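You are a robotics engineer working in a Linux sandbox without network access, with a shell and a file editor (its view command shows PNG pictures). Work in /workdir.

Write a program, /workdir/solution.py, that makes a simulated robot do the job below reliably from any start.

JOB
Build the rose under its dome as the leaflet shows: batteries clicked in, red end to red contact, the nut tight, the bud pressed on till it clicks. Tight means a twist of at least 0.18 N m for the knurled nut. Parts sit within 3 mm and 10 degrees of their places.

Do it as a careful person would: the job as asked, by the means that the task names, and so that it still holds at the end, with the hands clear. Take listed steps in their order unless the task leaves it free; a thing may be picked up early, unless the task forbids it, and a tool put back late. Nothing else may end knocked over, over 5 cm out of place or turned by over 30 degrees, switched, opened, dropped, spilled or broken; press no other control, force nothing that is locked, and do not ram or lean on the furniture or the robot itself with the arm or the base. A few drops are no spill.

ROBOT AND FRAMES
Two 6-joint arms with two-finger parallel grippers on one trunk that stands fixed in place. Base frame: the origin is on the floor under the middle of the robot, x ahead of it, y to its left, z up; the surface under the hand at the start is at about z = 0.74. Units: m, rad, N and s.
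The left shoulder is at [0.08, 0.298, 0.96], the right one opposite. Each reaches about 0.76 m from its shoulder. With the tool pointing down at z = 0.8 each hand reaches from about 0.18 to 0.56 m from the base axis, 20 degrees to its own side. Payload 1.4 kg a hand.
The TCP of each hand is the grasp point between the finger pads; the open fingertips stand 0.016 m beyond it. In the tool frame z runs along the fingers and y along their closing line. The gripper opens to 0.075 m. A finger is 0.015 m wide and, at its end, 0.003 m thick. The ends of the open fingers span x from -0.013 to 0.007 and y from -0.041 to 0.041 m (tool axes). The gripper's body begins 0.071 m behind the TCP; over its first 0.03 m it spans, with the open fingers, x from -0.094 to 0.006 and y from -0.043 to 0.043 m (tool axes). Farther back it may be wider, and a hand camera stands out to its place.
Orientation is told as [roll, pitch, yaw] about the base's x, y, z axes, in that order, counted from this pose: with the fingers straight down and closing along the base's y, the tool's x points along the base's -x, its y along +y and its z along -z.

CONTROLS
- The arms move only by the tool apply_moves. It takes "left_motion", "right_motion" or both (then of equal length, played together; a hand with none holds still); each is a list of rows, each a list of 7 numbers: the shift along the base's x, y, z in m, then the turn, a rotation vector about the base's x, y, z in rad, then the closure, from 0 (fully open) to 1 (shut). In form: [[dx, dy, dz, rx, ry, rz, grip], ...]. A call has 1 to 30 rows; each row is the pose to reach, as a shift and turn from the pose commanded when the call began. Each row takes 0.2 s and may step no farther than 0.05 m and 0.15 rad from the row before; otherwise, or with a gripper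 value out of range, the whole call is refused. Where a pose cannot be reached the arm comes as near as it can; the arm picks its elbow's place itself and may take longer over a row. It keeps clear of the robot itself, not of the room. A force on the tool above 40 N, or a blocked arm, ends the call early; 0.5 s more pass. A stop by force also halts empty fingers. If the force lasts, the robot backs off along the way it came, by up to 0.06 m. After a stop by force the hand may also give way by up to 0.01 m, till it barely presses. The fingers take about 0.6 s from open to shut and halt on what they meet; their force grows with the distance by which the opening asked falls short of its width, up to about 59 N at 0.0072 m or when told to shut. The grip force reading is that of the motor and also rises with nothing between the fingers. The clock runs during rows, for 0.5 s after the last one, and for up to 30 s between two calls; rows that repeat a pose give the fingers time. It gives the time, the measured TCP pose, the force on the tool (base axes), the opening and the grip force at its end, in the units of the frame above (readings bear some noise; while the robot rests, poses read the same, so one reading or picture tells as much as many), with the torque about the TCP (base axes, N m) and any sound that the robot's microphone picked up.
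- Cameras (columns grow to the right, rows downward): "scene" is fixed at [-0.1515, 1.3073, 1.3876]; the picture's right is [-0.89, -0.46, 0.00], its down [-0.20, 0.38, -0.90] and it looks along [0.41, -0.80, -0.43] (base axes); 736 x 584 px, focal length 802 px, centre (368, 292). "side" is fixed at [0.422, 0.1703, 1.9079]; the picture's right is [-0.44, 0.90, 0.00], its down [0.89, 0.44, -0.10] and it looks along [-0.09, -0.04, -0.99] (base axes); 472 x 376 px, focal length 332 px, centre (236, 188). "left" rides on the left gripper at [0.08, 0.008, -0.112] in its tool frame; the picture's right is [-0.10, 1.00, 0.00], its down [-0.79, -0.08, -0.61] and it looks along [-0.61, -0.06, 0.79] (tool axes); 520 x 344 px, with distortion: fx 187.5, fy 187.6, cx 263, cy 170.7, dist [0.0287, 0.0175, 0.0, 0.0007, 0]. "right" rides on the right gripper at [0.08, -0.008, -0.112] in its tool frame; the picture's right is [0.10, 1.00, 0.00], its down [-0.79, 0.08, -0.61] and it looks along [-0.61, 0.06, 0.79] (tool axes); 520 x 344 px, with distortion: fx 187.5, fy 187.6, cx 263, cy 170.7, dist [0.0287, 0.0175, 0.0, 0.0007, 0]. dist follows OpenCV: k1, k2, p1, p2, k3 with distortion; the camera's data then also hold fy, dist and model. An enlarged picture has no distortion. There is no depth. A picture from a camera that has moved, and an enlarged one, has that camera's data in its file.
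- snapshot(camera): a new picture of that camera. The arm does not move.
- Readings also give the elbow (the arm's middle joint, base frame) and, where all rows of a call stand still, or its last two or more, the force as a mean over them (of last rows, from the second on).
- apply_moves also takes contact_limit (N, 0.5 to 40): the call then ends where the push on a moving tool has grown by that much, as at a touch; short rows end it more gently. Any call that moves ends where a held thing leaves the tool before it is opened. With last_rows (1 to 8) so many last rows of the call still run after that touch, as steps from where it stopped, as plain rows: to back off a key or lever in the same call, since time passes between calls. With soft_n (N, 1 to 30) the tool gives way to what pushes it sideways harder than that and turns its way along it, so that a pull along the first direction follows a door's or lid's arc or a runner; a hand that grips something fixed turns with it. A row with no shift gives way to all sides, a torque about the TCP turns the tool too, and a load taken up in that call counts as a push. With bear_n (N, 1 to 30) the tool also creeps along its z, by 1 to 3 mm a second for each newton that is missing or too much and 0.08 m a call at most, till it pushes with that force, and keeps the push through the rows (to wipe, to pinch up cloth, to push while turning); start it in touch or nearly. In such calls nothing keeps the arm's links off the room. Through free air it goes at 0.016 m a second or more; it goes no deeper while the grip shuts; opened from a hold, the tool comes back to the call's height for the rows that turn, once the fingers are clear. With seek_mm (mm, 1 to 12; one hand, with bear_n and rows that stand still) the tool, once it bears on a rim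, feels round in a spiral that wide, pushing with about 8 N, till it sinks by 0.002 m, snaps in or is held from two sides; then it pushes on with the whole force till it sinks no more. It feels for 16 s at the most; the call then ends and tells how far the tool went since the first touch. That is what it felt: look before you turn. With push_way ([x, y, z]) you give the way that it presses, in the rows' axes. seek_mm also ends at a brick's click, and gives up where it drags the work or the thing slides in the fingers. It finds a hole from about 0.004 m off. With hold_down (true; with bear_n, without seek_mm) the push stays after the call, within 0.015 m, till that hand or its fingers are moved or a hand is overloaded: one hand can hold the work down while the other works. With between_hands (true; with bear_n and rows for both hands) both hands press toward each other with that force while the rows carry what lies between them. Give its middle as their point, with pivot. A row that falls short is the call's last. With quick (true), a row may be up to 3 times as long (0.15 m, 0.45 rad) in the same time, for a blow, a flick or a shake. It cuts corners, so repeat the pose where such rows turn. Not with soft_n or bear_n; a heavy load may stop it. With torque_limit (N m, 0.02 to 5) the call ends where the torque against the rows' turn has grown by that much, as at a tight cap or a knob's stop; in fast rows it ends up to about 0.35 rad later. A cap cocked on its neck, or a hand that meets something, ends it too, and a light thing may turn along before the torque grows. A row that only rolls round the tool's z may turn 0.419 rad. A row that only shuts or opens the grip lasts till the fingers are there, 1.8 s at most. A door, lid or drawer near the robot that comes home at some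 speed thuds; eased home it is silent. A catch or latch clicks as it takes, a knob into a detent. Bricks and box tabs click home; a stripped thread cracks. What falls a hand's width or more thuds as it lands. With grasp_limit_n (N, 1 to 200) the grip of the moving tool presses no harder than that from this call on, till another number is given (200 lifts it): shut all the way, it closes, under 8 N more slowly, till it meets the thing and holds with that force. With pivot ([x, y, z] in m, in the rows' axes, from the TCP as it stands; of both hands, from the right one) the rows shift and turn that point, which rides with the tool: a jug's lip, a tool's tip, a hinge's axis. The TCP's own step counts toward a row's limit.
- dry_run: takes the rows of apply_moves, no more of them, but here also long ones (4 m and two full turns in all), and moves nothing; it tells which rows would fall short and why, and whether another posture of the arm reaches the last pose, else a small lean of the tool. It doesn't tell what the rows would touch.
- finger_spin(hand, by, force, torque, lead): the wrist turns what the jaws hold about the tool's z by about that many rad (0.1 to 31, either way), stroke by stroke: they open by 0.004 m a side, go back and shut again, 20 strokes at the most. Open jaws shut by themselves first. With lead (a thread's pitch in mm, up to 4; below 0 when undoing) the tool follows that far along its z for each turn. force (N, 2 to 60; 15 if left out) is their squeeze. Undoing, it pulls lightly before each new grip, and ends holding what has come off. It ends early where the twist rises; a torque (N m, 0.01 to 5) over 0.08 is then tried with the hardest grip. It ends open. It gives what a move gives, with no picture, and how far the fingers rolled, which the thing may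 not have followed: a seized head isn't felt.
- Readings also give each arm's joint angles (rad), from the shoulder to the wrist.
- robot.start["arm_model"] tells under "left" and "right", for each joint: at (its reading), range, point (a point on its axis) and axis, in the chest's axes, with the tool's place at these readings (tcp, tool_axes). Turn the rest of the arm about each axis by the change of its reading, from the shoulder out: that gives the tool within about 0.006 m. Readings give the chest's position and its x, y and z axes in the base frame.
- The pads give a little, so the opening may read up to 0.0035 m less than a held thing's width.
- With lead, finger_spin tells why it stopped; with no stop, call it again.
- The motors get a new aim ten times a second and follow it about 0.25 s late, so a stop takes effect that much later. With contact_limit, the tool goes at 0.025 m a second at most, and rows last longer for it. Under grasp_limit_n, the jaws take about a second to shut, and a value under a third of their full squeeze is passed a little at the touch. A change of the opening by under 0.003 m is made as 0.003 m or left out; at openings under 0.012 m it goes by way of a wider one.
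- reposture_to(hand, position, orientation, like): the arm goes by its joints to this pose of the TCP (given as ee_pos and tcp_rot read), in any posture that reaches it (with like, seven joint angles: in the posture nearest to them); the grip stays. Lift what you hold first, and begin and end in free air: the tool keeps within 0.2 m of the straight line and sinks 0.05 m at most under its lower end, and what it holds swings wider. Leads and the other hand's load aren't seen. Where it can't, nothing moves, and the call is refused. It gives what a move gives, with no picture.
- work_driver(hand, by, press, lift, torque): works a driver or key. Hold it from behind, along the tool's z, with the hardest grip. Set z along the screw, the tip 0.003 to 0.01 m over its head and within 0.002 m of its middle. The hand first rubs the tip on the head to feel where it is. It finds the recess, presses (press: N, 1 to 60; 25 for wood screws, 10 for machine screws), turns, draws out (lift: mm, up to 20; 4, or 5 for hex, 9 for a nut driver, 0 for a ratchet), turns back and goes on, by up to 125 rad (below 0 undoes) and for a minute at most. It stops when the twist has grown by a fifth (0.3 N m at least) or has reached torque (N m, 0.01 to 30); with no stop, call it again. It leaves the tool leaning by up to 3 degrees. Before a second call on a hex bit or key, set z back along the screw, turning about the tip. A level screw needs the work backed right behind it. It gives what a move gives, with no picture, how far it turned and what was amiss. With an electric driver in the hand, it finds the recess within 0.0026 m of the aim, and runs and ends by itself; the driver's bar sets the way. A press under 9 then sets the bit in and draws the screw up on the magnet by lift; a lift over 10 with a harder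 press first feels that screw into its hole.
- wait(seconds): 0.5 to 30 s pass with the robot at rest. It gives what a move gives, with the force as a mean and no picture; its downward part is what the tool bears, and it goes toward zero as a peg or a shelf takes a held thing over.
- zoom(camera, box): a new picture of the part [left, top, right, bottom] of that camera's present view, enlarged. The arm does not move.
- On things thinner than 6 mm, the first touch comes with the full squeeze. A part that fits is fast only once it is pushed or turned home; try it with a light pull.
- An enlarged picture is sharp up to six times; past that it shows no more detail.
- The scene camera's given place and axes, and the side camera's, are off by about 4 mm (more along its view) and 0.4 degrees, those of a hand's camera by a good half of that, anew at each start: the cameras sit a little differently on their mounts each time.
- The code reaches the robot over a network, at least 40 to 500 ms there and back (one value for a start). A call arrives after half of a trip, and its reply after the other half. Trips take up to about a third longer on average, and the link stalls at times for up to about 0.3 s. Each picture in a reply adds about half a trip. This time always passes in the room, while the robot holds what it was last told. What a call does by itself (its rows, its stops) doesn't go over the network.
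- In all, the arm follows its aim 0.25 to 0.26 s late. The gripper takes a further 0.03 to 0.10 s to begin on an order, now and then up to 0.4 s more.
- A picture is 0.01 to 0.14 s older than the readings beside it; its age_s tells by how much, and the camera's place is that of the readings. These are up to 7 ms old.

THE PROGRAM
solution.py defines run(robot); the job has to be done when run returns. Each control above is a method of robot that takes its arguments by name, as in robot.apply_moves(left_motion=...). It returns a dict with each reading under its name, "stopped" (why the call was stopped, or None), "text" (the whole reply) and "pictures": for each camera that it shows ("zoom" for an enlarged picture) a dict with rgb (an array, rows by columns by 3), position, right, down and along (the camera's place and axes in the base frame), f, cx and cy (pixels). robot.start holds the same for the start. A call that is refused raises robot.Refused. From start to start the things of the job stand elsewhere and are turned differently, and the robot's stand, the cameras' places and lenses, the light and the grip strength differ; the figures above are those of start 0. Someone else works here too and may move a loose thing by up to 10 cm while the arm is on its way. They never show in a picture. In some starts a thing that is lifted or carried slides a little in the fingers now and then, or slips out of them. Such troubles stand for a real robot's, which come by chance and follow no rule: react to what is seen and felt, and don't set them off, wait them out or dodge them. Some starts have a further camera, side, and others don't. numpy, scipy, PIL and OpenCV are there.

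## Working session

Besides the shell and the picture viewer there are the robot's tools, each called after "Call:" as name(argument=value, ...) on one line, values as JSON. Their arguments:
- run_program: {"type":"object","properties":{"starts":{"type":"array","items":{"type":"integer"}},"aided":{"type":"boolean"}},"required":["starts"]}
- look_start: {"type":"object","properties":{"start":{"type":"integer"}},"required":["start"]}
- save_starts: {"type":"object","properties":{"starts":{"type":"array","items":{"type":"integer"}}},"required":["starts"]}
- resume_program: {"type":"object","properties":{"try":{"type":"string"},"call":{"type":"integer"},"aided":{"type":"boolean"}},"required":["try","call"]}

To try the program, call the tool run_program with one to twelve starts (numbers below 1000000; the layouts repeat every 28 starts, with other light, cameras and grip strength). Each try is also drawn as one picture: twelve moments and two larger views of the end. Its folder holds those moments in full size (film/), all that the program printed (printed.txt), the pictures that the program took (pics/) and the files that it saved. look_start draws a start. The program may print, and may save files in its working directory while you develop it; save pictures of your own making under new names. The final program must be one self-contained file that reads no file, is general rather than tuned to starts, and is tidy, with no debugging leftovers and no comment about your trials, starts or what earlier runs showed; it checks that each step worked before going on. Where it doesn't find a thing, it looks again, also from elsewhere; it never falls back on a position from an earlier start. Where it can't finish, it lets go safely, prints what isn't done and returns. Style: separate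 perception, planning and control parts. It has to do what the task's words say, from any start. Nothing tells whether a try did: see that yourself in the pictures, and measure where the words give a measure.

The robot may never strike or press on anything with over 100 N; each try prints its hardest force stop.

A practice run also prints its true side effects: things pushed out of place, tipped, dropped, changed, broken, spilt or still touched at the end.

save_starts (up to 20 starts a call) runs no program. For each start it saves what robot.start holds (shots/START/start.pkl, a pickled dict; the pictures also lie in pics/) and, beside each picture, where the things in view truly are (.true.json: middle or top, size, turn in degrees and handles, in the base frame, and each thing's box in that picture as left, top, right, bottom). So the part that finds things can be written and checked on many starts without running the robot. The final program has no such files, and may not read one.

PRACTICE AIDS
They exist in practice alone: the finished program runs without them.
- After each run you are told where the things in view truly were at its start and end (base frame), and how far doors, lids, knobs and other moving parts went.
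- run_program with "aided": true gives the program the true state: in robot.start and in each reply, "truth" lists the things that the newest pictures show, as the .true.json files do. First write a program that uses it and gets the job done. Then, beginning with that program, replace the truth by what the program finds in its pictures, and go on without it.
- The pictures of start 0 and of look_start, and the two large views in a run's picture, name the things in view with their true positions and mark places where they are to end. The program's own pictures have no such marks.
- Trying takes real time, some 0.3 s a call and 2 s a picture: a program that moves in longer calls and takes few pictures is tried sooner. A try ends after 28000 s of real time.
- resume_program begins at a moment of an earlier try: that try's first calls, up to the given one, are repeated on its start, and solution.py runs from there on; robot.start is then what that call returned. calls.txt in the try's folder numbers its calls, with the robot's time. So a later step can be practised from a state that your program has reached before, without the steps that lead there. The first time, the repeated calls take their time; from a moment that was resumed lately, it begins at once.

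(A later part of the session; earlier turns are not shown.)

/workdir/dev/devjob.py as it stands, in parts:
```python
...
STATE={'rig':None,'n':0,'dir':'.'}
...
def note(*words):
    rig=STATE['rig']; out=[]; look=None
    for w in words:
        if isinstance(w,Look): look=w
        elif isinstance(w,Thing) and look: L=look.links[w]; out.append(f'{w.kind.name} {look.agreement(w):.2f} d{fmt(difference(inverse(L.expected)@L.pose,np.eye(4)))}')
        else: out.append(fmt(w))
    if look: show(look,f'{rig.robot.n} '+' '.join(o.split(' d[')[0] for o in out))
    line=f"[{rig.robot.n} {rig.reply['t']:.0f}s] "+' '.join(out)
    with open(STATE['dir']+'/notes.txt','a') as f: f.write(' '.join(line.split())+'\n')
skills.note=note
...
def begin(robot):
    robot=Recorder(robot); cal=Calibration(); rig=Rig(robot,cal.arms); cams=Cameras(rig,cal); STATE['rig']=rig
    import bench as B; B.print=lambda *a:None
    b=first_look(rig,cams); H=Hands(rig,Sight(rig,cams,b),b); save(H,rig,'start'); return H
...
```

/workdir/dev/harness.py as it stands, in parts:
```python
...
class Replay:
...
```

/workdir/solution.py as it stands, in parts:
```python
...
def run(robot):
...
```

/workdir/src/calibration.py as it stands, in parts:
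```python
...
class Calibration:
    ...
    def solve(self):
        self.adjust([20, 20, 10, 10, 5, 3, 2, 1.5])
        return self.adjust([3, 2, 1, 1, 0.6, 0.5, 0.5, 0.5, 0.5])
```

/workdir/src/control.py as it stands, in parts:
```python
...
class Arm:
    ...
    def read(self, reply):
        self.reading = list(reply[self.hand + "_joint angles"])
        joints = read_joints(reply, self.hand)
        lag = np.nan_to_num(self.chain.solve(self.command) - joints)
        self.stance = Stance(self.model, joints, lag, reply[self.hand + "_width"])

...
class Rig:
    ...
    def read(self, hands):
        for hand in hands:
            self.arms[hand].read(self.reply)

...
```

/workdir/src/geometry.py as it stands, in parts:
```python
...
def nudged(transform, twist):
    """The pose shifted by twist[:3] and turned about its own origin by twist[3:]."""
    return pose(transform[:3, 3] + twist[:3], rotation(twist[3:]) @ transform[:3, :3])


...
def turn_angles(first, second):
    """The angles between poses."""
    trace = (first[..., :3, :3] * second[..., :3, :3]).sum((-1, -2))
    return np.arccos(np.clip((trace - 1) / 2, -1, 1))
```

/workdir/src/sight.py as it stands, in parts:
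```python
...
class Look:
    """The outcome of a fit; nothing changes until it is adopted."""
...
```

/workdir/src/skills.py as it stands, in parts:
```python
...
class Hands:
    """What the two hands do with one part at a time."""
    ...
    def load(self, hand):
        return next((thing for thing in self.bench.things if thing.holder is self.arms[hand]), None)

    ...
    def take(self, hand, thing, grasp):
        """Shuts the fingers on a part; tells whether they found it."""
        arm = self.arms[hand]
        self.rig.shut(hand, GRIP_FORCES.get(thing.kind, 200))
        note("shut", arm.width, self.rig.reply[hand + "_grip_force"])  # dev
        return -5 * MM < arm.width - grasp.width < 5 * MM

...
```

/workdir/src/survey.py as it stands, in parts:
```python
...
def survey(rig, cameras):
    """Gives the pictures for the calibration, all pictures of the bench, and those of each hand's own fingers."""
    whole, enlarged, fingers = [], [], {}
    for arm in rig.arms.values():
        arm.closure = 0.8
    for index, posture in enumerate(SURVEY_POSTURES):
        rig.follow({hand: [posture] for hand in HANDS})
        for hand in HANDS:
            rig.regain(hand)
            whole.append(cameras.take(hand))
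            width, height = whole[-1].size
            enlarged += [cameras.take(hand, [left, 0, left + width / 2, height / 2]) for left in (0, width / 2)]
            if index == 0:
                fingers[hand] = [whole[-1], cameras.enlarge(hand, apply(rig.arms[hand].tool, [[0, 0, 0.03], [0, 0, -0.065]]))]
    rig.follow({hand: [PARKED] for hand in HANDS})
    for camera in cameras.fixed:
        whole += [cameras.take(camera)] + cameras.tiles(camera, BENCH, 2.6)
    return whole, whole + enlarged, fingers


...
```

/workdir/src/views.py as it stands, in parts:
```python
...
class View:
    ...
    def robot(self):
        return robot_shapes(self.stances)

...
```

View /workdir/start0/pics/000_scene.png

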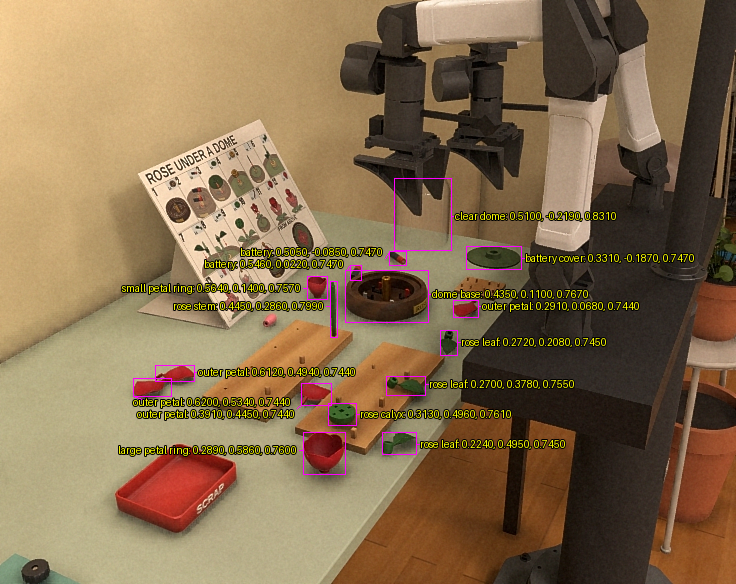

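```bash
cd /workdir && sed -i 's/apply(rig.arms\[hand\].tool, /apply(rig.arms[hand].pose, /' src/survey.py && cat src/kinematics.py src/armmodel.py src/collision.py src/robotshape.py
```

```text
import numpy as np
from scipy.spatial.transform import Rotation
from geometry import *

# ----------------------------------------------------------------------------
# Kinematics of the two arms.
# ----------------------------------------------------------------------------
HANDS = ("left", "right")
TOOL_DOWN = np.diag([-1.0, 1.0, -1.0])
SHOULDER_HEIGHT = 0.96
UPPER_ARM, FOREARM = 0.264, np.hypot(0.245, 0.06)
FOREARM_BEND = np.arctan2(0.06, 0.245)
WRIST_LINK = 0.074
WRIST_IN_TOOL = np.array([-0.044, 0.0, -0.1663])
JOINT_LOW = np.array([-2.583, -1.536, 0.035, -1.536, 0.035, -2.059])
JOINT_HIGH = np.array([3.019, 2.059, 3.054, 1.536, 3.107, 2.059])
JOINT_HOME = np.array([0, 0, 0.5, 0.5, 0.5, 0]) * np.pi


class Chain:
    """Forward and closed-form inverse kinematics of one arm."""

    def __init__(self, hand):
        self.side = side = 1.0 if hand == "left" else -1.0
        self.foot = np.array([0.06, 0.3 * side, SHOULDER_HEIGHT])
        self.points = self.foot + np.array([[0, 0, 0], [0.02, 0, 0], [0.02, 0, 0.264], [0.265, 0, 0.324],
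                                            [0.265, 0, 0.25], [0.265, 0, 0.2147]])
        self.axes = np.array([[0, 0, -side], [0, 1, 0], [0, 1, 0], [0, 1, 0], [side, 0, 0], [0, 0, side]], float)
        self.tool = pose(self.foot + [0.221, 0, 0.0837], TOOL_DOWN)
        self.twists = np.zeros((6, 4, 4))
        self.twists[:, :3, :3] = [skew(axis) for axis in self.axes]
        self.twists[:, :3, 3] = np.cross(self.points, self.axes)

    def carried(self, joints):
        """How each link has moved from the home posture, for one posture or a stack of them."""
        angles = (np.asarray(joints) - JOINT_HOME)[..., None, None]
        moves = np.eye(4) + np.sin(angles) * self.twists + (1 - np.cos(angles)) * (self.twists @ self.twists)
        for i in range(1, 6):
            moves[..., i, :, :] = moves[..., i - 1, :, :] @ moves[..., i, :, :]
        return moves

    def links(self, joints):
        """Joint points, joint axes and the tool pose."""
        moves = self.carried(joints)
        points = (moves[:, :3, :3] @ self.points[..., None])[..., 0] + moves[:, :3, 3]
        return points, (moves[:, :3, :3] @ self.axes[..., None])[..., 0], moves[5] @ self.tool

    def forward(self, joints):
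        return self.carried(joints)[..., 5, :, :] @ self.tool

    def jacobian(self, joints, point=None):
        points, axes, tool = self.links(joints)
        point = tool[:3, 3] if point is None else point
        return np.vstack([np.cross(axes, point - points).T, axes.T])

    def solve(self, tools):
        """Joint angles for one tool pose or a stack of them; NaN where out of reach."""
        tools = np.asarray(tools)
        x, z = tools[..., :3, 0], tools[..., :3, 2]
        wrist = tools[..., :3, 3] + tools[..., :3, :3] @ WRIST_IN_TOOL - self.foot
        heading = np.arctan2(wrist[..., 1], wrist[..., 0])
        zero = np.zeros_like(heading)
        ahead = np.stack([np.cos(heading), np.sin(heading), zero], -1)
        across = np.stack([-np.sin(heading), np.cos(heading), zero], -1)
        pitch = np.arctan2(-z[..., 2], (z * ahead).sum(-1))
        pitch = wrap(pitch - np.pi / 2) + np.pi / 2
        swing = np.arcsin(np.clip((z * across).sum(-1), -1, 1))
        top = np.sin(pitch)[..., None] * ahead + np.cos(pitch)[..., None] * UP
        roll = np.arctan2((np.cross(top, -x) * -z).sum(-1), (top * -x).sum(-1))
        out = np.hypot(wrist[..., 0], wrist[..., 1]) - 0.02 - WRIST_LINK * np.cos(pitch)
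        high = wrist[..., 2] + WRIST_LINK * np.sin(pitch)
        with np.errstate(invalid="ignore"):
            elbow = np.arccos((out ** 2 + high ** 2 - UPPER_ARM ** 2 - FOREARM ** 2) / (2 * UPPER_ARM * FOREARM))
        lean = np.arctan2(out, high) - np.arctan2(FOREARM * np.sin(elbow), UPPER_ARM + FOREARM * np.cos(elbow))
        elbow = elbow + FOREARM_BEND
        return np.stack([-self.side * heading, lean, elbow, pitch + np.pi / 2 - lean - elbow,
                         np.pi / 2 + self.side * swing, self.side * roll], -1)

    @staticmethod
    def slack(joints):
        """How far the joints stand from their nearest end; negative beyond it."""
        room = np.minimum(joints - JOINT_LOW, JOINT_HIGH - joints)
        room[..., 2] = np.minimum(room[..., 2], joints[..., 2] - FOREARM_BEND - 0.2)
        return np.nan_to_num(room.min(-1), nan=-1.0)


CHAINS = {hand: Chain(hand) for hand in HANDS}


def read_tool(reply, hand):
    matrix = Rotation.from_euler("xyz", reply[hand + "_tcp_rot"]).as_matrix() @ TOOL_DOWN
    return pose(reply[hand + "_ee_pos"], matrix)


def read_joints(reply, hand):
    """The joint readings, steadied by the tool's reading."""
    joints = np.delete(np.array(reply[hand + "_joint angles"], float), 2)
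    slopes = CHAINS[hand].jacobian(joints)
    miss = difference(read_tool(reply, hand), CHAINS[hand].forward(joints))
    return joints + slopes.T @ np.linalg.solve(slopes @ slopes.T + spread(0.45, 1.45), miss)
import numpy as np
from geometry import *
from kinematics import *

# ----------------------------------------------------------------------------
# Where an arm truly is, given what its motors read.
# ----------------------------------------------------------------------------
JOINT_STIFFNESS = np.array([80.0, 80.0, 80.0, 10.0, 10.0, 10.0])
LINK_MASSES = np.array([1.47, 0.98, 0.47, 0.40, 0.70])
JOINT_SCATTER = np.array([1.1, 0.6, 0.6, 0.6, 0.8, 0.8]) * 1e-3


def camera_mount(side):
    axes = np.array([[-0.0973 * side, 0.9953, 0.0], [-0.7873, -0.077 * side, -0.6117]])
    return pose([0.0796, 0.0079 * side, -0.1115], frame(np.cross(*axes), axes[1]))


class ArmModel:
    """An arm with its errors: camera seat, joint zeros, flex, play and the seat of its foot."""

    SEAT, ZERO, FLEX, PLAY, LAG, FOOT = (slice(6 * i, 6 * i + 6) for i in range(6))
    USUAL = np.r_[np.zeros(12), [0, 0.8, 1.0, 5.0, 8.0, 0], [0, 0, 0, 1.5, 1.5, 0],
                  [-300, -60, -50, -50, -100, -130], np.zeros(6)] * 1e-3
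    DOUBT = np.r_[[2.5, 2.5, 4, 4, 4, 4], [20, 20, 20, 35, 30, 30], [0.01, 0.4, 0.6, 2, 4, 0.01],
                  [0.01, 0.01, 0.01, 1.5, 1.5, 0.01], [100, 40, 30, 30, 60, 60], [15, 15, 15, 15, 15, 0.01]] * 1e-3

    def __init__(self, hand):
        self.hand = hand
        self.chain = CHAINS[hand]
        self.mount = camera_mount(self.chain.side)
        self.values, self.expected, self.doubt = self.USUAL.copy(), self.USUAL.copy(), np.diag(self.DOUBT ** 2)

    @property
    def foot(self):
        shift = self.values[self.FOOT]
        return pose(self.chain.foot + shift[:3], rotation(shift[3:])) @ pose(-self.chain.foot)

    @property
    def camera_in_tool(self):
        seat = self.values[self.SEAT]
        return self.mount @ pose(seat[:3], rotation(seat[3:]))

    def weight_torques(self, joints):
        points, axes, tool = self.chain.links(joints)
        centres = np.vstack([(points[1:5] + points[2:6]) / 2, apply(tool, [-0.044, 0, -0.09])])
        arms = centres[None] - points[:, None]
        carried = np.arange(6)[:, None] <= np.arange(1, 6)[None]
        moments = np.cross(arms, -9.81 * UP) * (LINK_MASSES * carried)[..., None]
        return (moments.sum(1) * axes).sum(1)

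    def terms(self, joints, lag):
        """Matrix that turns the zero, flex, play and lag values into joint errors."""
        torque = self.weight_torques(joints)
        lag = np.clip(lag, [-0.007, -0.06, -0.06, -0.06, -0.02, -0.02], [0.007, 0.06, 0.06, 0.06, 0.02, 0.02])
        return np.hstack([np.eye(6), np.diag(torque), np.diag(np.tanh(torque / 0.03)), np.diag(lag)])

    def joint_errors(self, joints, lag):
        return self.terms(joints, lag) @ self.values[self.ZERO.start:self.LAG.stop]

    def tool(self, joints, lag):
        """True tool pose at these readings; lag is the command less the reading."""
        return self.foot @ self.chain.forward(joints + self.joint_errors(joints, lag))

    def solve(self, tools):
        """The true joint angles for these tool poses."""
        return self.chain.solve(inverse(self.foot) @ tools)

    def forward(self, joints):
        return self.foot @ self.chain.forward(joints)

    def slack(self, joints):
        """How far both the true angles and their readings stand from the joints' ends."""
        return np.minimum(self.chain.slack(joints), self.chain.slack(joints - self.values[self.ZERO]))

    def camera(self, joints, lag):
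        """True camera pose, and how it changes with the model's values and with the joints."""
        terms = self.terms(joints, lag)
        true = joints + terms @ self.values[self.ZERO.start:self.LAG.stop]
        placed = self.chain.forward(true) @ self.camera_in_tool
        by_joints = self.chain.jacobian(true, placed[:3, 3])
        by_foot = np.eye(6)
        by_foot[:3, 3:] = -skew(placed[:3, 3] - self.chain.foot)
        by_seat = np.kron(np.eye(2), placed[:3, :3])
        return self.foot @ placed, np.hstack([by_seat, by_joints @ terms, by_foot]), by_joints
from functools import lru_cache
import numpy as np
from scipy.spatial import cKDTree
from geometry import *
from kinematics import *
from shapes import *
from robotshape import *

# ----------------------------------------------------------------------------
# PLANNING: clearances and paths. Moving bodies are points with a pad round each.
# ----------------------------------------------------------------------------
FAR = 0.04
OTHER_BENCH = Mesh(block((150, 790, 740), (900, 1100, 830), UNKNOWN))


def padded(mesh, gap, pad):
    points = mesh.scatter(gap)[0]
    return np.column_stack([points, np.full(len(points), pad)])


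def moved(transform, balls):
    points = apply(transform, balls[:, :3])
    return np.concatenate([points, np.broadcast_to(balls[:, 3:], (*points.shape[:-1], 1))], -1)


@lru_cache(256)
def hand_balls(width, fine=True):
    """The gripper at this opening; fine shows the fingertips closely."""
    fingers = padded(fingers_shape(0.004), 7 * MM, 3.5 * MM)
    if fine:
        tips = padded(fingers_shape(0.004), 1.8 * MM, 0.3 * MM)
        fingers = np.vstack([fingers[fingers[:, 2] < -12 * MM], tips[tips[:, 2] > -12 * MM]])
    fingers[:, 1] += np.sign(fingers[:, 1]) * (width - 0.004) / 2
    return np.vstack([fingers, padded(PALM, 14 * MM, 8 * MM)])


LINK_BALLS = [padded(link, 30 * MM, 18 * MM) for link in ARM_LINKS]


def arm_balls(model, joints, width, load=None, fine=True, first=1):
    """The links from the first one on, the gripper and its load, for one posture or a stack of them."""
    poses = link_poses(model, joints)
    hand = hand_balls(round(width, 3), fine)
    groups = [*LINK_BALLS, hand if load is None else np.vstack([hand, load])]
    return np.concatenate([moved(poses[..., index, :, :], groups[index]) for index in range(first, 5)], -2)


def load_balls(kind, in_hand):
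    gap = max(5 * MM, kind.mesh.radius / 8)
    return moved(in_hand, padded(kind.mesh, gap, gap / 2))


def surface(mesh, transform):
    return apply(transform, mesh.scatter(np.clip(np.sqrt(mesh.areas.sum()) / 100, 1.6 * MM, 12 * MM))[0])


class Obstacles:
    """Points to keep clear of, over the table."""

    def __init__(self, clouds):
        self.tree = cKDTree(np.vstack(clouds), balanced_tree=False, compact_nodes=False)

    @classmethod
    def of(cls, shapes, *clouds):
        return cls([surface(*shape) for shape in [*shapes, (STAND, np.eye(4)), (OTHER_BENCH, np.eye(4))]] + list(clouds))

    def room(self, balls, within=FAR):
        """The least clearance of each set of balls, if it is less than within."""
        distances = self.tree.query(balls[..., :3], distance_upper_bound=within + balls[..., 3].max())[0]
        return np.minimum((distances - balls[..., 3]).min(-1), within)


def table_room(balls):
    return (balls[..., 2] - balls[..., 3] * 0.6).min(-1) - TABLE_HEIGHT


def own_room(model, joints, balls):
    """Clearance between these balls of the hand and its own upper arm and shoulder."""
    poses = link_poses(model, joints)
    local = apply(inverse(poses[..., 1, :, :]), balls[..., :3])
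    local[..., 2] -= np.clip(local[..., 2], -0.05, UPPER_ARM)
    return (np.linalg.norm(local, axis=-1) - balls[..., 3]).min(-1) - 0.06


class Router:
    """Finds ways for one arm between postures, in true joint angles."""

    MARGIN = 0.018
    WEIGHTS = np.array([0.6, 0.6, 0.5, 0.25, 0.2, 0.12])

    def __init__(self, model, obstacles, width, load=None):
        self.model, self.obstacles, self.width, self.load = model, obstacles, width, load
        self.random = np.random.default_rng(0)
        self.ends = []

    def room(self, joints):
        balls = arm_balls(self.model, joints, self.width, self.load, fine=False)
        hand = balls[..., sum(map(len, LINK_BALLS[1:])):, :]
        return np.min([self.obstacles.room(balls, self.MARGIN), table_room(balls), own_room(self.model, joints, hand)], 0)

    def clear(self, start, goal):
        """Whether the straight way keeps the margin; near the route's ends, as much of it as they have."""
        postures = np.linspace(start, goal, int(abs(goal - start) @ self.WEIGHTS / 0.025) + 2)
        needed = np.min([np.minimum(room - 2 * MM + 0.2 * abs(postures - end) @ self.WEIGHTS, self.MARGIN - MM)
                         for end, room in self.ends], 0)
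        order = np.argsort(np.arange(len(postures)) % 4, kind="stable")
        return all((self.room(postures[part]) >= needed[part]).all()
                   for part in np.array_split(order, 1 + len(order) // 12))

    def raised(self, joints, height):
        """A posture with the tool about so much higher, drawn in if it has to be."""
        tool = self.model.forward(joints)
        inward = unit((self.model.chain.foot - tool[:3, 3]) * (1, 1, 0))
        postures = self.model.solve(np.array([shifted(tool, height * (UP + inward * share)) for share in (0, 0.3, 0.7, 1.2)]))
        return list(postures[self.model.slack(postures) > 0.02][:1])

    def shortened(self, path):
        short = [0]
        while short[-1] < len(path) - 1:
            short.append(next(index for index in range(len(path) - 1, short[-1], -1)
                              if index == short[-1] + 1 or self.clear(path[short[-1]], path[index])))
        return [path[index] for index in short]

    def explore(self, start, goal):
        """Two random trees grown toward each other."""
        trees = [[[start]], [[goal]]]
        for attempt in range(500):
            aim = self.random.uniform(np.minimum(start, goal) - 0.7, np.maximum(start, goal) + 0.7)
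            if self.model.slack(aim) < 0.05:
                continue
            near, far = (min(tree, key=lambda way: abs(way[-1] - aim) @ self.WEIGHTS)
                         for tree in (trees[attempt % 2], trees[1 - attempt % 2]))
            step = near[-1] + (aim - near[-1]) * min(1, self.random.uniform(0.05, 0.4) / (abs(aim - near[-1]) @ self.WEIGHTS))
            if self.clear(near[-1], step):
                trees[attempt % 2].append(near + [step])
                if self.clear(step, far[-1]):
                    path = near + [step] + far[::-1]
                    return path[::-1] if attempt % 2 else path
        return None

    def route(self, start, goal):
        """The postures to pass after the start, or None."""
        self.ends = [(end, self.room(end)) for end in (start, goal)]
        for height in (0, 0.04, 0.09, 0.16, 0.24):
            path = [start, *(self.raised(start, height) + self.raised(goal, height) if height else []), goal]
            if all(self.clear(a, b) for a, b in zip(path, path[1:])):
                return self.shortened(path)[1:]
        path = self.explore(start, goal)
        return path and self.shortened(path)[1:]
from functools import lru_cache
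import numpy as np
from geometry import *
from kinematics import *
from meshes import *
from shapes import *

# ----------------------------------------------------------------------------
# The robot's own shape.
# ----------------------------------------------------------------------------
FULL_OPENING = 0.075
FINGERTIP = 0.016


def finger_rings(gap):
    """Sections of the finger on the tool's +y side, this many millimetres from the middle."""
    levels = [(16, -4.4, 1.6), (14.5, -5.6, 3.2), (0, -18.6, 6), (-10, -27.4, 7.7), (-20, -36.4, 11.3),
              (-33, -48.1, 17), (-43, -60.9, 21.1), (-50, -74.5, 23.9), (-55, -92, 25.4), (-62, -94, 25)]
    return np.array([[(6.2, (16 - z) * 0.05, z), (6.2, outer, z), (back, outer, z), (back, (16 - z) * 0.05, z)]
                     for z, back, outer in levels]) + (0, gap, 0)


PALM = Mesh(block((-95, -44, -90), (7, 44, -62), DARK), block((-95, -16, -111), (-74, 16, -90), DARK),
            rod(30, -200, -90, DARK).at(at(-44)), block((-15, -5, -131), (80, 5, -119), DARK),
            block((-12, -13, 0), (12, 13, 26), DARK).at(at(80, 0, -113, pitch=142)))
ARM_LINKS = [Mesh(rod(48, -105, 45, DARK)),
             Mesh(rod(42, 0, 264, UNKNOWN), rod(42, -48, 48, DARK).at(at(z=264, roll=90))),
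             Mesh(rod(38, 30, 245, UNKNOWN).at(at(z=60, pitch=90)), rod(40, 0, 70, DARK).at(at(15, pitch=20)),
                  rod(36, -42, 42, DARK).at(at(245, 0, 60, roll=90))),
             Mesh(rod(33, 38, 105, DARK).at(at(z=-74, pitch=90)), block((-30, -34, -50), (62, 34, 0), DARK))]
STAND = Mesh(block((-85, -435, 790), (165, 435, 856), DARK), rod(30, 850, 1700, DARK).at(at(-45)))


@lru_cache(64)
def fingers_shape(width):
    return Mesh(*[capped(finger_rings(width / 2 / MM) * (1, side, 1), DARK) for side in (1, -1)])


def link_poses(model, joints):
    """The poses of the arm's links up to the wrist, then of the tool, at these true joint angles."""
    ends = np.array([pose(point) for point in model.chain.points[:5]] + [model.chain.tool])
    return (model.foot @ model.chain.carried(joints) @ ends)[..., [0, 1, 2, 3, 5], :, :]


def robot_shapes(stances, fingers=True):
    """The robot's meshes with their poses."""
    placed = [(STAND, np.eye(4))]
    for stance in stances.values():
        poses = link_poses(stance.model, stance.true_joints)
        placed += [*zip([*ARM_LINKS, PALM], poses), *[(fingers_shape(stance.width), poses[-1])] * fingers]
    return placed
```

```bash
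cd /workdir && cat src/fitting.py src/spotting.py && grep -n "def \|^class " src/geometry.py src/views.py src/calibration.py && cat dev/draw.py dev/ed.py
```

```text
import cv2
import numpy as np
from geometry import *
from meshes import *
from colours import *
from views import *

# ----------------------------------------------------------------------------
# Fitting the poses of meshes to the edges in pictures.
# ----------------------------------------------------------------------------


def first_hits(placed, rays):
    """Inverse depth and colour of what these rays meet; placed holds (mesh, pose in the camera's frame)."""
    low, high = rays[:, :2].min(0), rays[:, :2].max(0)
    corners, colours = [np.zeros((0, 3, 3))], [np.zeros(0, int)]
    for mesh, transform in placed:
        points = apply(transform, mesh.points)
        flat = points[:, :2] / np.maximum(points[:, 2:], 1e-4)
        beyond = np.packbits(np.hstack([flat < low, flat > high, points[:, 2:] < 0.01]), axis=1)[:, 0]
        shown = np.bitwise_and.reduce(beyond[mesh.faces], 1) == 0
        shown &= (mesh.normals @ inverse(transform)[:3, 3] > mesh.offsets + 1e-7) & (mesh.areas > 2e-8)
        corners.append(points[mesh.faces[shown]])
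        colours.append(mesh.colours[shown])
    corners, colours = np.concatenate(corners), np.concatenate(colours)
    if not len(corners):
        return np.zeros(len(rays)), np.full(len(rays), UNKNOWN)
    sides = np.cross(corners[:, [1, 2, 0]], corners[:, [2, 0, 1]])
    sides /= (sides[:, 0] * corners[:, 0]).sum(1)[:, None, None]
    rays = rays.astype(np.float32)
    within = np.minimum.reduce([rays @ sides[:, i].T.astype(np.float32) for i in range(3)]) >= 0
    nearness = (rays @ sides.sum(1).T.astype(np.float32)) * within
    best = nearness.argmax(1)
    nearest = nearness[np.arange(len(rays)), best]
    return nearest, np.where(nearest > 0, colours[best], UNKNOWN)


class Outline:
    """Points on the edges that a mesh shows in a view, and the picture's edges found across them."""

    STEPS = np.arange(-15, 16)

    def __init__(self, view, mesh, links, others=(), most=260):
        self.view, self.mesh, self.links = view, mesh, links
        placed = self.placement()
        edges, faces, silhouette = mesh.outline(inverse(placed)[:3, 3])
        ends = apply(placed, mesh.points)[edges]
        flat = view.pixels(ends)
        lengths = np.linalg.norm(flat[:, 1] - flat[:, 0], axis=1) * (ends[..., 2].min(1) > 0.02)
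        lengths = np.minimum(lengths, view.size[0]) * (flat.max(1) > 0).all(1) * (flat.min(1) < view.size).all(1)
        total = np.cumsum(np.r_[0, lengths])
        marks = np.arange(0.5, total[-1], max(3, total[-1] / (2 * most)))
        which = np.searchsorted(total, marks) - 1
        share = ((marks - total[which]) / lengths[which])[:, None]
        way = unit(flat[which, 1] - flat[which, 0])
        normals = np.stack([-way[:, 1], way[:, 0]], 1)
        local = ends[which, 0] * (1 - share) + ends[which, 1] * share
        pixels = view.pixels(local)
        kept = np.flatnonzero(view.inside(pixels, 3))
        beyond = np.zeros(0, int)
        if len(kept):
            rays = local[kept] / local[kept, 2:]
            rays[:, :2] += normals[kept] * 0.1 / view.focal
            back = inverse(view.pose)
            nearness, beyond = first_hits([(mesh, placed)] + [(other, back @ at) for other, at in others], rays)
            seen = nearness * (local[kept, 2] - 0.5 * MM) < 1
            kept, beyond = kept[seen], beyond[seen]
        which = which[kept]
        self.edges, self.share = edges[which], share[kept]
        self.points, self.pixels, self.normals = apply(inverse(placed), local[kept]), pixels[kept], normals[kept]
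        self.colours, self.beyond, self.silhouette = mesh.colours[faces[which]], beyond, silhouette[which]
        self.scale = view.focal / np.median(local[kept, 2]) if len(kept) else 1.0
        self.matched = np.zeros(len(kept))

    def placement(self):
        return inverse(self.view.pose) @ chained(self.links)

    def search(self, reach):
        """Looks for edges within this reach, in metres, of each point."""
        self.step = max(1.0, reach * self.scale / 11)
        spots = self.pixels[:, None] + self.normals[:, None] * (self.STEPS * self.step)[:, None]
        colours = self.view.sample(spots, self.step)
        slope = np.zeros(colours.shape[:2], np.float32)
        slope[:, 1:-1] = np.linalg.norm(colours[:, 2:] - colours[:, :-2], axis=2)
        before, here, after = slope[:, 2:-4], slope[:, 3:-3], slope[:, 4:-2]
        peak = (here > before) & (here >= after) & self.view.inside(spots[:, 3:-3], 1)
        self.offsets = (self.STEPS[3:-3] + peak * (after - before) / (4 * here - 2 * before - 2 * after + 1e-6)) * self.step
        shares = self.view.palette(colours)
        own = shares[np.arange(len(shares)), :, self.colours]
        inner, outer = np.maximum(own[:, :-6], own[:, 1:-5]), np.minimum(own[:, 6:], own[:, 5:-1])
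        alike = (self.beyond == self.colours)[:, None]
        fitting = np.where(alike, 0.5 * inner * outer + 0.05, (0.1 + 0.9 * inner) * (1 - 0.85 * outer))
        fitting[self.colours == GLASS] = 0.5
        self.strengths = peak * here ** 2 / (here ** 2 + 14 ** 2) * fitting

    def measure(self, width):
        """Misses in pixels, their weights, and their slopes by the points in the camera's frame."""
        local = apply(self.placement(), self.points)
        moved = ((self.view.pixels(local) - self.pixels) * self.normals).sum(1)
        width = max(width * self.scale, 0.8 * self.step)
        gaps = self.offsets - moved[:, None]
        chances = self.strengths * np.exp(-0.5 * (gaps / width) ** 2)
        total = chances.sum(1)
        self.matched = total / (total + 0.08)
        noise = max(0.5 * width, 0.6, 0.15 * MM * self.scale) * max(1.0, np.sqrt(self.matched.sum() / 25))
        slopes = np.column_stack([self.normals, -(self.normals * local[:, :2]).sum(1) / local[:, 2]])
        return ((chances * gaps).sum(1) / (total + 1e-9), self.matched / noise ** 2,
                slopes * self.view.focal / local[:, 2:])

    def rows(self, width):
        """Misses, weights, and their slopes by the twist of each link that bears on them."""
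        misses, weights, slopes = self.measure(width)
        slopes = slopes @ self.placement()[:3, :3]
        by_body = np.hstack([slopes, np.cross(self.points, slopes)])
        back, columns = inverse(chained(self.links)), {}
        for sign, links in ((1, self.links), (-1, self.view.links)):
            for index, link in enumerate(links):
                if link.covariance is not None:
                    columns[link] = columns.get(link, 0) + sign * by_body @ adjoint(back @ chained(links[:index + 1]))
        return misses, weights, columns


class Fit:
    """Moves the links of bodies and cameras until the bodies' outlines lie on the pictures' edges."""

    def __init__(self, sightings, scenery=lambda view: ()):
        self.sightings, self.scenery = sightings, scenery
        self.links = list({link: None for view, _, links in sightings for link in (*view.links, *links)
                           if link.covariance is not None})
        self.blocks = {link: slice(6 * index, 6 * index + 6) for index, link in enumerate(self.links)}
        self.outlines = []

    def trace(self, reach):
        self.outlines = []
        for view, mesh, links in self.sightings:
            others = [(other, chained(chain)) for seen_in, other, chain in self.sightings
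                      if seen_in is view and (other is not mesh or chain is not links)]
            outline = Outline(view, mesh, links, others + list(self.scenery(view)))
            if len(outline.points) >= 4:
                outline.search(reach)
                self.outlines.append(outline)

    def normal_equations(self, width):
        size = 6 * len(self.links)
        information, pull = np.zeros((size, size)), np.zeros(size)
        for link, block in self.blocks.items():
            information[block, block] = np.linalg.inv(link.covariance + 1e-12 * np.eye(6))
            pull[block] = -information[block, block] @ difference(inverse(link.expected) @ link.pose, np.eye(4))
        for outline in self.outlines:
            misses, weights, columns = outline.rows(width)
            slopes = np.hstack(list(columns.values()))
            where = np.r_[tuple(self.blocks[link] for link in columns)]
            information[np.ix_(where, where)] += (slopes.T * weights) @ slopes
            pull[where] += slopes.T @ (weights * misses)
        return information, pull

    def solve(self, reaches):
        """Searches within each of these reaches in turn."""
        for reach in reaches:
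            self.trace(reach)
            for width in np.array([0.6, 0.45, 0.33, 0.25]) * reach:
                information, pull = self.normal_equations(width)
                step = np.linalg.solve(information, pull)
                for link, block in self.blocks.items():
                    link.pose = link.pose @ nudged(np.eye(4), step[block])
        self.covariance = np.linalg.inv(information)
        for link, block in self.blocks.items():
            link.posterior = self.covariance[block, block]
        return self

    def agreement(self, link):
        """Share of the silhouette points of a link's body that lie on an edge, and their number."""
        matched = np.concatenate([[]] + [outline.matched[outline.beyond != outline.colours]
                                         for outline in self.outlines if outline.links[-1] is link])
        return (matched.mean() if len(matched) else 0.0), len(matched)
from functools import lru_cache
import cv2
import numpy as np
from geometry import *
from meshes import *
from shapes import *
from views import *
from fitting import *

# ----------------------------------------------------------------------------
# Finding a part without knowing its pose: colour votes, then silhouettes, then edges.
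# ----------------------------------------------------------------------------
TURNS = 20


def votes(views, points):
    """For each point, the share of the views that see each colour there."""
    flat = points.reshape(-1, 3)
    totals, weights = np.zeros((len(flat), TABLE + 1), np.float32), np.zeros(len(flat), np.float32)
    for view in views:
        local = apply(inverse(view.pose), flat)
        pixels = view.pixels(local)
        seen = np.flatnonzero(view.inside(pixels) & (local[:, 2] > 0.05))
        columns, rows = np.round(pixels[seen]).astype(int).T
        sharpness = np.minimum(view.focal * MM / np.linalg.norm(local[seen], axis=1), 1)
        weight = sharpness ** 2 * ~view.hidden[rows, columns]
        totals[seen] += view.palette(view.pyramid[0][rows, columns]) * weight[:, None]
        weights[seen] += weight
    return (totals / (weights[:, None] + 0.3)).reshape(*points.shape[:-1], -1)


class Chart:
    """Colour votes over a stretch of the bench; rows run along x and columns along y."""

    CELL = 4 * MM

    def __init__(self, views, low, high):
        self.views, self.low, self.levels = views, np.array(low), {}
        self.grid = np.stack(np.meshgrid(*[np.arange(a, b, self.CELL) for a, b in zip(low, high)], [0], indexing="ij"),
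                             -1)[:, :, 0]

    def shares(self, colours, heights):
        """The best vote for these colours at any of these heights, in millimetres, over the table."""
        for height in set(heights) - set(self.levels):
            self.levels[height] = votes(self.views, self.grid + (TABLE_HEIGHT + height * MM) * UP)
        return np.max([self.levels[height][..., colours].sum(-1) for height in heights], 0)

    def under(self, points, margin=0):
        """Which cells lie within the hull of these points, seen from above."""
        hull = cv2.convexHull(np.round((points[:, :2] - self.low)[:, ::-1] / self.CELL * 16).astype(np.int32))
        mask = cv2.fillConvexPoly(np.zeros(self.grid.shape[:2], np.uint8), hull, 1, shift=4)
        return cv2.dilate(mask, np.ones((2 * int(round(margin / self.CELL)) + 1,) * 2, np.uint8)) > 0

    def peak(self, shares):
        cell = np.unravel_index(shares.argmax(), shares.shape)
        return self.grid[cell] + TABLE_HEIGHT * UP, shares[cell]

    def footprint(self, kind, shares, yaws):
        """The upright pose at which this kind's footprint best fits these votes, and how well."""
        size = int(kind.mesh.radius / self.CELL) + 6
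        frame_chart = Chart([], [-size * self.CELL] * 2, [(size + 0.5) * self.CELL] * 2)
        found = []
        for yaw in yaws:
            points = apply(turn(UP, yaw), kind.mesh.points)
            inside = frame_chart.under(points)
            ring = frame_chart.under(points, 12 * MM) & ~inside
            kernel = np.float32(inside / inside.sum() - ring / ring.sum())
            spot, score = self.peak(cv2.filter2D(shares, -1, kernel, borderType=cv2.BORDER_CONSTANT))
            found.append((pose(spot) @ turn(UP, yaw), score))
        return max(found, key=lambda entry: entry[1])


def meets(view, points, scenery, depth=15 * MM):
    """Which points have some of the scenery this far or more before them, and the colour met on each line of sight."""
    back = inverse(view.pose)
    local = apply(back, points)
    nearness, colours = first_hits([(mesh, back @ placed) for mesh, placed in scenery], local / local[:, 2:])
    return nearness * (local[:, 2] - depth) > 1, colours


def best_views(views, spot, radius, count, scenery=()):
    """Sharp, clear views of a spot from differing sides."""
    marks = spot + radius * np.array([X_AXIS, -X_AXIS, Y_AXIS, -Y_AXIS, UP / 2, UP * 0]) * 0.7
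    ways = np.array([view.pose[:3, 3] - spot for view in views])
    worth = np.zeros(len(views))
    for index, view in enumerate(views):
        clear = view.shows(marks)
        if clear.any():
            clear &= ~meets(view, marks, scenery)[0]
            worth[index] = min(view.focal * MM / np.linalg.norm(ways[index]), 2) * clear.mean() ** 3
    ways = unit(ways)
    worth *= np.clip(ways[:, 2] * 2, 0.3, 1)
    chosen = []
    while len(chosen) < count and worth.max() > 0.05:
        chosen.append(worth.argmax())
        worth *= 1 - np.exp((ways @ ways[chosen[-1]] - 1) / 0.1)
    return [views[index] for index in chosen]


@lru_cache
def attitudes(kind):
    """The kind's mesh in every way that it may lie, with its middle at the origin."""
    if kind.symmetry == 1:
        tilts = [(np.arccos(1 - (2 * k + 1) / 90) / DEG, 137.5 * k) for k in range(90)]
    else:
        tilts = [(pitch, 0) for pitch in range(0, 181, 15)]
    matrices = [rest[:3, :3] for rest in kind.rests] + [(at(pitch=pitch) @ at(yaw=spin))[:3, :3] for pitch, spin in tilts]
    return np.array([at(yaw=yaw) @ pose(matrix=matrix) @ pose(-kind.mesh.middle)
                     for matrix in matrices for yaw in np.arange(TURNS) * 360 / TURNS])


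class Patch:
    """What a view shows round a spot, seen square on, with known things left out."""

    def __init__(self, view, spot, cell, half, colours, scenery):
        eye = view.pose[:3, 3]
        self.spot, self.cell, self.half, self.distance = spot, cell, half, np.linalg.norm(spot - eye)
        self.axes = frame(spot - eye, view.pose[:3, 1])
        side = 2 * half + 1
        steps = np.linspace(-half - 0.25, half + 0.25, 2 * side) * cell
        grid = spot + steps[:, None, None] * self.axes[:, 0] + steps[None, :, None] * self.axes[:, 1]
        chances = view.palette(view.sample(view.project(grid), cell / 2 * view.focal / self.distance))[..., colours]
        self.chances = chances.reshape(side, 2, side, 2, -1).mean((1, 3))
        blocked, met = meets(view, grid[::4, ::4].reshape(-1, 3), scenery)
        blocked = (blocked | np.isin(met, colours)).reshape(half + 1, half + 1).repeat(2, 0).repeat(2, 1)
        self.open = view.shows(grid[::2, ::2]) & ~blocked[:side, :side]

    def cells(self, offsets):
        """The cells, from the middle one, of points at these offsets from the spot."""
        local = offsets @ self.axes.astype(np.float32)
        return np.rint(local[..., :2] / (self.cell * (1 + local[..., 2:] / self.distance))).astype(np.int32)

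    def gains(self, clouds, channels, shifts, size):
        """How much colour each cloud of points explains at each shift, less what it claims wrongly."""
        side, count = 2 * size + 1, self.chances.shape[2]
        cells = np.clip(self.cells(clouds) + size, 0, side - 1)
        masks = np.zeros((len(clouds), count, side, side), np.float32)
        masks[np.arange(len(clouds))[:, None], channels, cells[..., 0], cells[..., 1]] = 1
        corners, which = np.unique(np.clip(self.cells(shifts) + self.half - size, 0, 2 * (self.half - size)),
                                   axis=0, return_inverse=True)
        evidence = np.float32((self.chances - 0.3) * self.open[..., None])
        windows = np.lib.stride_tricks.sliding_window_view(evidence, (side, side), (0, 1))[corners[:, 0], corners[:, 1]]
        return (masks.reshape(len(clouds), -1) @ windows.reshape(len(corners), -1).T)[:, which.ravel()]


def surroundings(scenery, spot, radius):
    """Points on the scenery's surface near a spot."""
    points = np.vstack([np.zeros((0, 3))] + [apply(placed, mesh.scatter(4 * MM)[0]) for mesh, placed in scenery])
    return points[np.linalg.norm(points - spot, axis=1) < radius]


def hovering(kind, transform, scenery):
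    """How far a part at this pose would hang in the air or sink into the table."""
    points = apply(transform, kind.mesh.scatter(4 * MM)[0])
    ground = surroundings(scenery, points.mean(0), kind.mesh.radius + 0.02)
    gap = np.linalg.norm(points[:, None] - ground, axis=2).min(initial=1) - 1.5 * MM
    lowest = points[:, 2].min() - TABLE_HEIGHT
    return max(min(lowest, gap), -lowest)


def grounded(kind, transform):
    """The pose raised out of the table if it sinks in."""
    return shifted(transform, UP * max(0, TABLE_HEIGHT - apply(transform, kind.mesh.points)[:, 2].min()))


def likely_poses(kind, spot, views, scenery):
    """The differing poses near this spot on the table whose silhouettes suit the views, the best first."""
    mesh, lying = kind.mesh, attitudes(kind)
    cell = max(1.4 * MM, mesh.radius / 16)
    points, faces = mesh.scatter(cell * 0.9)
    colours, channels = np.unique(mesh.colours[faces], return_inverse=True)
    clouds = apply(lying, points).astype(np.float32)
    heights = -clouds[..., 2].min(1)
    centre = np.r_[spot[:2], TABLE_HEIGHT + heights.mean()]
    sideways = np.arange(-21, 22, 3) * MM
    levels = np.arange(heights.min() - MM, heights.max() + 19 * MM, 3 * MM)
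    shifts = np.stack(np.meshgrid(sideways, sideways, levels - heights.mean()), -1).reshape(-1, 3)
    size = int(mesh.radius / cell) + 1
    half = size + int(np.linalg.norm(shifts, axis=1).max() / cell)
    gains = sum(Patch(view, centre, cell, half, colours, scenery).gains(clouds, channels, shifts, size) for view in views)
    lift = shifts[:, 2] + heights.mean() - heights[:, None]
    ground = surroundings(scenery, centre, 0.05)
    near = np.linalg.norm((centre + shifts)[:, None, :2] - ground[:, :2], axis=2) < 0.4 * mesh.radius
    props = (near * (ground[:, 2] - TABLE_HEIGHT)).max(1, initial=0)
    gains[(lift < -3 * MM) | (lift > props + 3 * MM)] = -np.inf
    gains[:len(kind.rests) * TURNS] *= 1.08
    best, places = gains.max(1), centre + shifts[gains.argmax(1)]
    floor = max(0.7 * best.max(), 0)
    while best.max() > floor:
        index = best.argmax()
        yield shifted(lying[index], places[index])
        apart = turn_angles(lying, lying[index]) if kind.symmetry == 1 else np.arccos(
            np.clip(lying[:, :3, 2] @ lying[index, :3, 2], -1, 1))
        best[apart < 25 * DEG] = -np.inf


def free_link(kind, transform, shift, angle):
    """A link for a loose part that turns about the part's middle; a round part gets no spin."""
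    about = adjoint(pose(kind.mesh.middle))
    return Link(transform, about @ spread(shift, [angle, angle, angle if kind.symmetry else 1e-4]) @ about.T)


def fit_part(kind, transform, views, scenery, reaches=(4 * MM, 2.5 * MM, 1.5 * MM)):
    """The pose that fits the pictures' edges, and the share of the outline that does."""
    link = free_link(kind, transform, 6 * MM, 15 * DEG)
    links = [link]
    fit = Fit([(view, kind.mesh, links) for view in views], lambda view: scenery + view.robot).solve(reaches)
    return link.pose, fit.agreement(link)[0]


def spun_to_marks(kind, transform, views):
    """The pose turned about its axis so that its marks of other colours lie where the views show them."""
    points, faces = kind.mesh.scatter(2 * MM)
    colours = kind.mesh.colours[faces]
    marked = (colours != kind.colour) & (kind.mesh.normals[faces, 2] > -0.5)
    poses = np.array([transform @ turn(UP, spin) for spin in np.arange(0, 2 * np.pi / kind.symmetry, 3 * DEG)])
    shares = votes(views, apply(poses, points[marked]))
    return poses[sum(shares[:, colours[marked] == colour, colour].mean(1) for colour in set(colours[marked])).argmax()]
src/geometry.py:12:def unit(v):
src/geometry.py:17:def skew(v):
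src/geometry.py:21:def rotation(vector):
src/geometry.py:30:def rotation_vector(matrix):
src/geometry.py:34:def pose(position=(0, 0, 0), matrix=None):
src/geometry.py:42:def turn(axis, angle):
src/geometry.py:46:def inverse(transform):
src/geometry.py:50:def apply(transform, points):
src/geometry.py:57:def shifted(transform, offset):
src/geometry.py:64:def nudged(transform, twist):
src/geometry.py:69:def difference(goal, start):
src/geometry.py:74:def wrap(angle, period=2 * np.pi):
src/geometry.py:78:def frame(z, y):
src/geometry.py:85:def adjoint(transform):
src/geometry.py:92:def spread(shift, angle):
src/geometry.py:97:def between(start, goal, count):
src/geometry.py:103:def turn_angles(first, second):
src/views.py:14:class Link:
src/views.py:17:    def __init__(self, transform, covariance=None):
src/views.py:22:    def upright(cls, transform, covariance):
src/views.py:28:def chained(links):
src/views.py:35:class View:
src/views.py:38:    def __init__(self, camera, picture, stances):
src/views.py:57:    def pose(self):
src/views.py:61:    def robot(self):
src/views.py:65:    def hidden(self):
src/views.py:68:    def forget(self):
src/views.py:73:    def covered(self, placed, margin=0):
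src/views.py:86:    def pixels(self, local):
src/views.py:90:    def project(self, points):
src/views.py:93:    def rays(self, pixels):
src/views.py:97:    def inside(self, pixels, margin=0):
src/views.py:100:    def shows(self, points):
src/views.py:107:    def pixel_slopes(self, points):
src/views.py:114:    def blurred(self, step):
src/views.py:121:    def sample(self, pixels, step=1.0):
src/calibration.py:17:def triangulate(origins, rays):
src/calibration.py:25:class Calibration:
src/calibration.py:28:    def __init__(self):
src/calibration.py:34:    def tool_link(self, stance):
src/calibration.py:38:    def place(self, views):
src/calibration.py:50:    def pin(self, views):
src/calibration.py:57:    def level(self, bench):
src/calibration.py:67:    def seat_camera(self, hand, views):
src/calibration.py:80:    def add(self, view):
src/calibration.py:95:    def _match(self, a, b):
src/calibration.py:115:    def _tracks(self):
src/calibration.py:118:        def root(key):
src/calibration.py:130:    def _sightings(self):
src/calibration.py:144:    def _cameras(self, values, blocks):
src/calibration.py:162:    def adjust(self, scales):
src/calibration.py:218:    def solve(self):
from harness import *
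sys.path.insert(0,'/workdir')
from mont import montage
from fitting import *
def overlay(v,items,size=400,pad=0.15,focus=None,others=(),text='',draw=True):
    """items: (mesh,pose)"""
    P=v.project(np.vstack([apply(T,m.points) for m,T in items]) if focus is None else focus); lo,hi=np.maximum(P.min(0),0),np.minimum(P.max(0),v.size); c=(lo+hi)/2; h=max((hi-lo).max(),10)*(0.5+pad); k=size/2/h
    A=np.array([[k,0,size/2-k*c[0]],[0,k,size/2-k*c[1]]])
    if v.camera in HANDS: A=-A; A[:,2]+=size
    im=cv2.warpAffine(v.rgb[:,:,::-1].copy(),A,(size,size),flags=cv2.INTER_CUBIC); im=(255*(im/255.)**0.75).astype(np.uint8)
    for i,(m,T) in enumerate(items if draw else []):
        o=Outline(v,m,[Link(T)],[x for j,x in enumerate(items) if j!=i]+list(others),most=300)
        for p,sil in zip(o.pixels@A[:,:2].T+A[:,2],o.silhouette): cv2.circle(im,tuple(np.round(p*8).astype(int)),5,(255,255,0) if sil else (0,255,255),-1,cv2.LINE_AA,3)
    cv2.putText(im,text,(3,14),0,.45,(0,0,0),3); cv2.putText(im,text,(3,14),0,.45,(255,255,255),1)
    return im
def sheet_out(ims,cols,name='a'): cv2.imwrite(f'/workdir/tmp/{name}.jpg',montage(ims,cols,None),[1,88])
def sub(f,*pairs):
    f='/workdir/'+f; s=open(f).read()
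    for a,b in zip(pairs[::2],pairs[1::2]):
        assert s.count(a)>=1,(f,a)
        s=s.replace(a,b)
    open(f,'w').write(s)
def cut(f,a,b,new=''):
    """replace from a up to (not including) b"""
    f='/workdir/'+f; s=open(f).read(); i=s.index(a); j=s.index(b,i+1) if b else len(s); open(f,'w').write(s[:i]+new+s[j:])
```

```bash
cd /workdir && export OMP_NUM_THREADS=1 && cat > dev/fake.py <<'E'
"""dev: a kinematic stand-in for the robot, to find slips of the pen"""
from devjob import *
import devjob
class Fake:
    class Refused(Exception): pass
    def __init__(s,H):
        s.H=H; s.n=0; s.t=0.; s.cmd={h:a.command.copy() for h,a in H.arms.items()}; s.w={h:a.width for h,a in H.arms.items()}; s.pics=0; s.start=None
    def reply(s,**k):
        s.n+=1; r={'t':s.t,'text':'click','stopped':None,**k}
        for h in HANDS:
            T=s.cmd[h]; q=CHAINS[h].solve(T); assert np.isfinite(q).all(),'unreachable'
            r.update({h+'_ee_pos':T[:3,3].tolist(),h+'_tcp_rot':Rotation.from_matrix(T[:3,:3]@TOOL_DOWN).as_euler('xyz').tolist(),h+'_joint angles':np.insert(q,2,0).tolist(),h+'_width':s.w[h],h+'_grip_force':0,h+'_force':[0,0,0],h+'_torque':[0,0,0]})
        return r
    def apply_moves(s,**kw):
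        for h in HANDS:
            rows=kw.get(h+'_motion')
            if rows:
                R=np.array(rows); assert len(R)<=30 and np.isfinite(R).all(); P=np.array([nudged(s.cmd[h],r[:6]) for r in np.vstack([np.zeros(7),R])])
                k=3 if kw.get('quick') else 1
                assert np.linalg.norm(np.diff(P[:,:3,3],axis=0),axis=1).max()<=.05*k,'step'
                if turn_angles(P[1:],P[:-1]).max()>.15*k: print('turn',turn_angles(P[1:],P[:-1]).max())
                s.cmd[h]=P[-1]; s.w[h]=(1-R[-1,6])*.075 if R[-1,6]<1 else (s.w[h] if s.H.load(h) else getattr(s,'want',0)); n=len(R)
        s.t+=.2*n+.7; return s.reply()
    def reposture_to(s,**kw): return s.reply()
    def picture(s,camera):
        s.pics+=1; s.t+=.4; return {**s.P[camera],'rgb':np.full_like(s.P[camera]['rgb'],120)}
    def snapshot(s,camera): return s.reply(pictures={camera:s.picture(camera)})
    def zoom(s,camera,box): return s.reply(pictures={'zoom':s.picture(camera)})
def fake(run):
    os.makedirs('/workdir/tmp/fake/looks',exist_ok=True); os.chdir('/workdir/tmp/fake'); f=f'/workdir/tmp/lay/H{run}.pkl'
    if not os.path.exists(f):
        R=Replay(run); H=begin(R); H.rig.robot=None; pickle.dump((H,R.start['pictures']),open(f,'wb'))
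    H,P=pickle.load(open(f,'rb')); F=Fake(H); F.P=P; H.rig.robot=F; STATE['rig']=H.rig; open('notes.txt','w')
    Look.agreement=lambda s,t:.9; devjob.show=lambda *a:None
    take=Hands.take
    def take2(s,hand,thing,grasp): s.rig.robot.want=grasp.width; return take(s,hand,thing,grasp)
    Hands.take=take2
    return H
E
cat > dev/t.py <<'E'
from fake import *
H=fake('012_start8'); sys.path.insert(0,'/workdir'); import solution
solution.begin=lambda r:H
t=time.time(); solution.run(None); print(time.time()-t); print(open('notes.txt').read())
E
timeout 500 python dev/t.py 2>&1 | tail -30
```

```text
Traceback (most recent call last):
  File "/workdir/dev/t.py", line 4, in <module>
    t=time.time(); solution.run(None); print(time.time()-t); print(open('notes.txt').read())
                   ~~~~~~~~~~~~^^^^^^
  File "/workdir/solution.py", line 16, in run
    step=STEPS[1]; th,p=fetch(H,step); save(H,rig,'held'); hand=p.hand
                        ~~~~~^^^^^^^^
  File "/workdir/solution.py", line 6, in fetch
    m,pl=min([p for p in plans if p[0]],key=lambda p:p[0].cost); th=pl.thing; note('plan',step.name,m.hand,round(m.cost,1),np.arccos(-m.tool[2,2])/DEG+1)
                                                                              ~~~~^^^^^^^^^^^^^^^^^^^^^^^^^^^^^^^^^^^^^^^^^^^^^^^^^^^^^^^^^^^^^^^^^^^^^^^
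  File "/workdir/dev/devjob.py", line 31, in note
    line=f"[{rig.robot.n} {rig.reply['t']:.0f}s] "+' '.join(out)
                           ~~~~~~~~~^^^^^
KeyError: 't'
```

```bash
cd /workdir && export OMP_NUM_THREADS=1 && sed -i "s/{rig.reply\['t'\]:.0f}s/{rig.reply.get('t',0):.0f}s/" dev/devjob.py && timeout 500 python dev/t.py 2>&1 | tail -30
```

```text
Traceback (most recent call last):
  File "/workdir/dev/t.py", line 4, in <module>
    t=time.time(); solution.run(None); print(time.time()-t); print(open('notes.txt').read())
                   ~~~~~~~~~~~~^^^^^^
  File "/workdir/solution.py", line 21, in run
    rig.heard=''; at_=rig.press(hand,goal,-F*UP); note('press',F,apply(at_,tip)-apply(goal,tip),apply(H.arms[hand].pose,tip)-apply(goal,tip),'click' in rig.heard)
                      ~~~~~~~~~^^^^^^^^^^^^^^^^^
  File "/workdir/src/control.py", line 183, in press
    self.play({hand: arm.commands([arm.joints] * (rows // 2), np.linspace(force, 0 * force, rows // 2 + 1)[1:])})
    ~~~~~~~~~^^^^^^^^^^^^^^^^^^^^^^^^^^^^^^^^^^^^^^^^^^^^^^^^^^^^^^^^^^^^^^^^^^^^^^^^^^^^^^^^^^^^^^^^^^^^^^^^^^^^
  File "/workdir/src/control.py", line 136, in play
    stopped = self.call("apply_moves", **motions, **options)["stopped"]
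              ~~~~~~~~~^^^^^^^^^^^^^^^^^^^^^^^^^^^^^^^^^^^^^
  File "/workdir/src/control.py", line 115, in call
    self.reply = getattr(self.robot, name)(**arguments)
                 ~~~~~~~~~~~~~~~~~~~~~~~~~^^^^^^^^^^^^^
  File "/workdir/dev/fake.py", line 20, in apply_moves
    assert np.linalg.norm(np.diff(P[:,:3,3],axis=0),axis=1).max()<=.05*k,'step'
           ^^^^^^^^^^^^^^^^^^^^^^^^^^^^^^^^^^^^^^^^^^^^^^^^^^^^^^^^^^^^^
AssertionError: step
```

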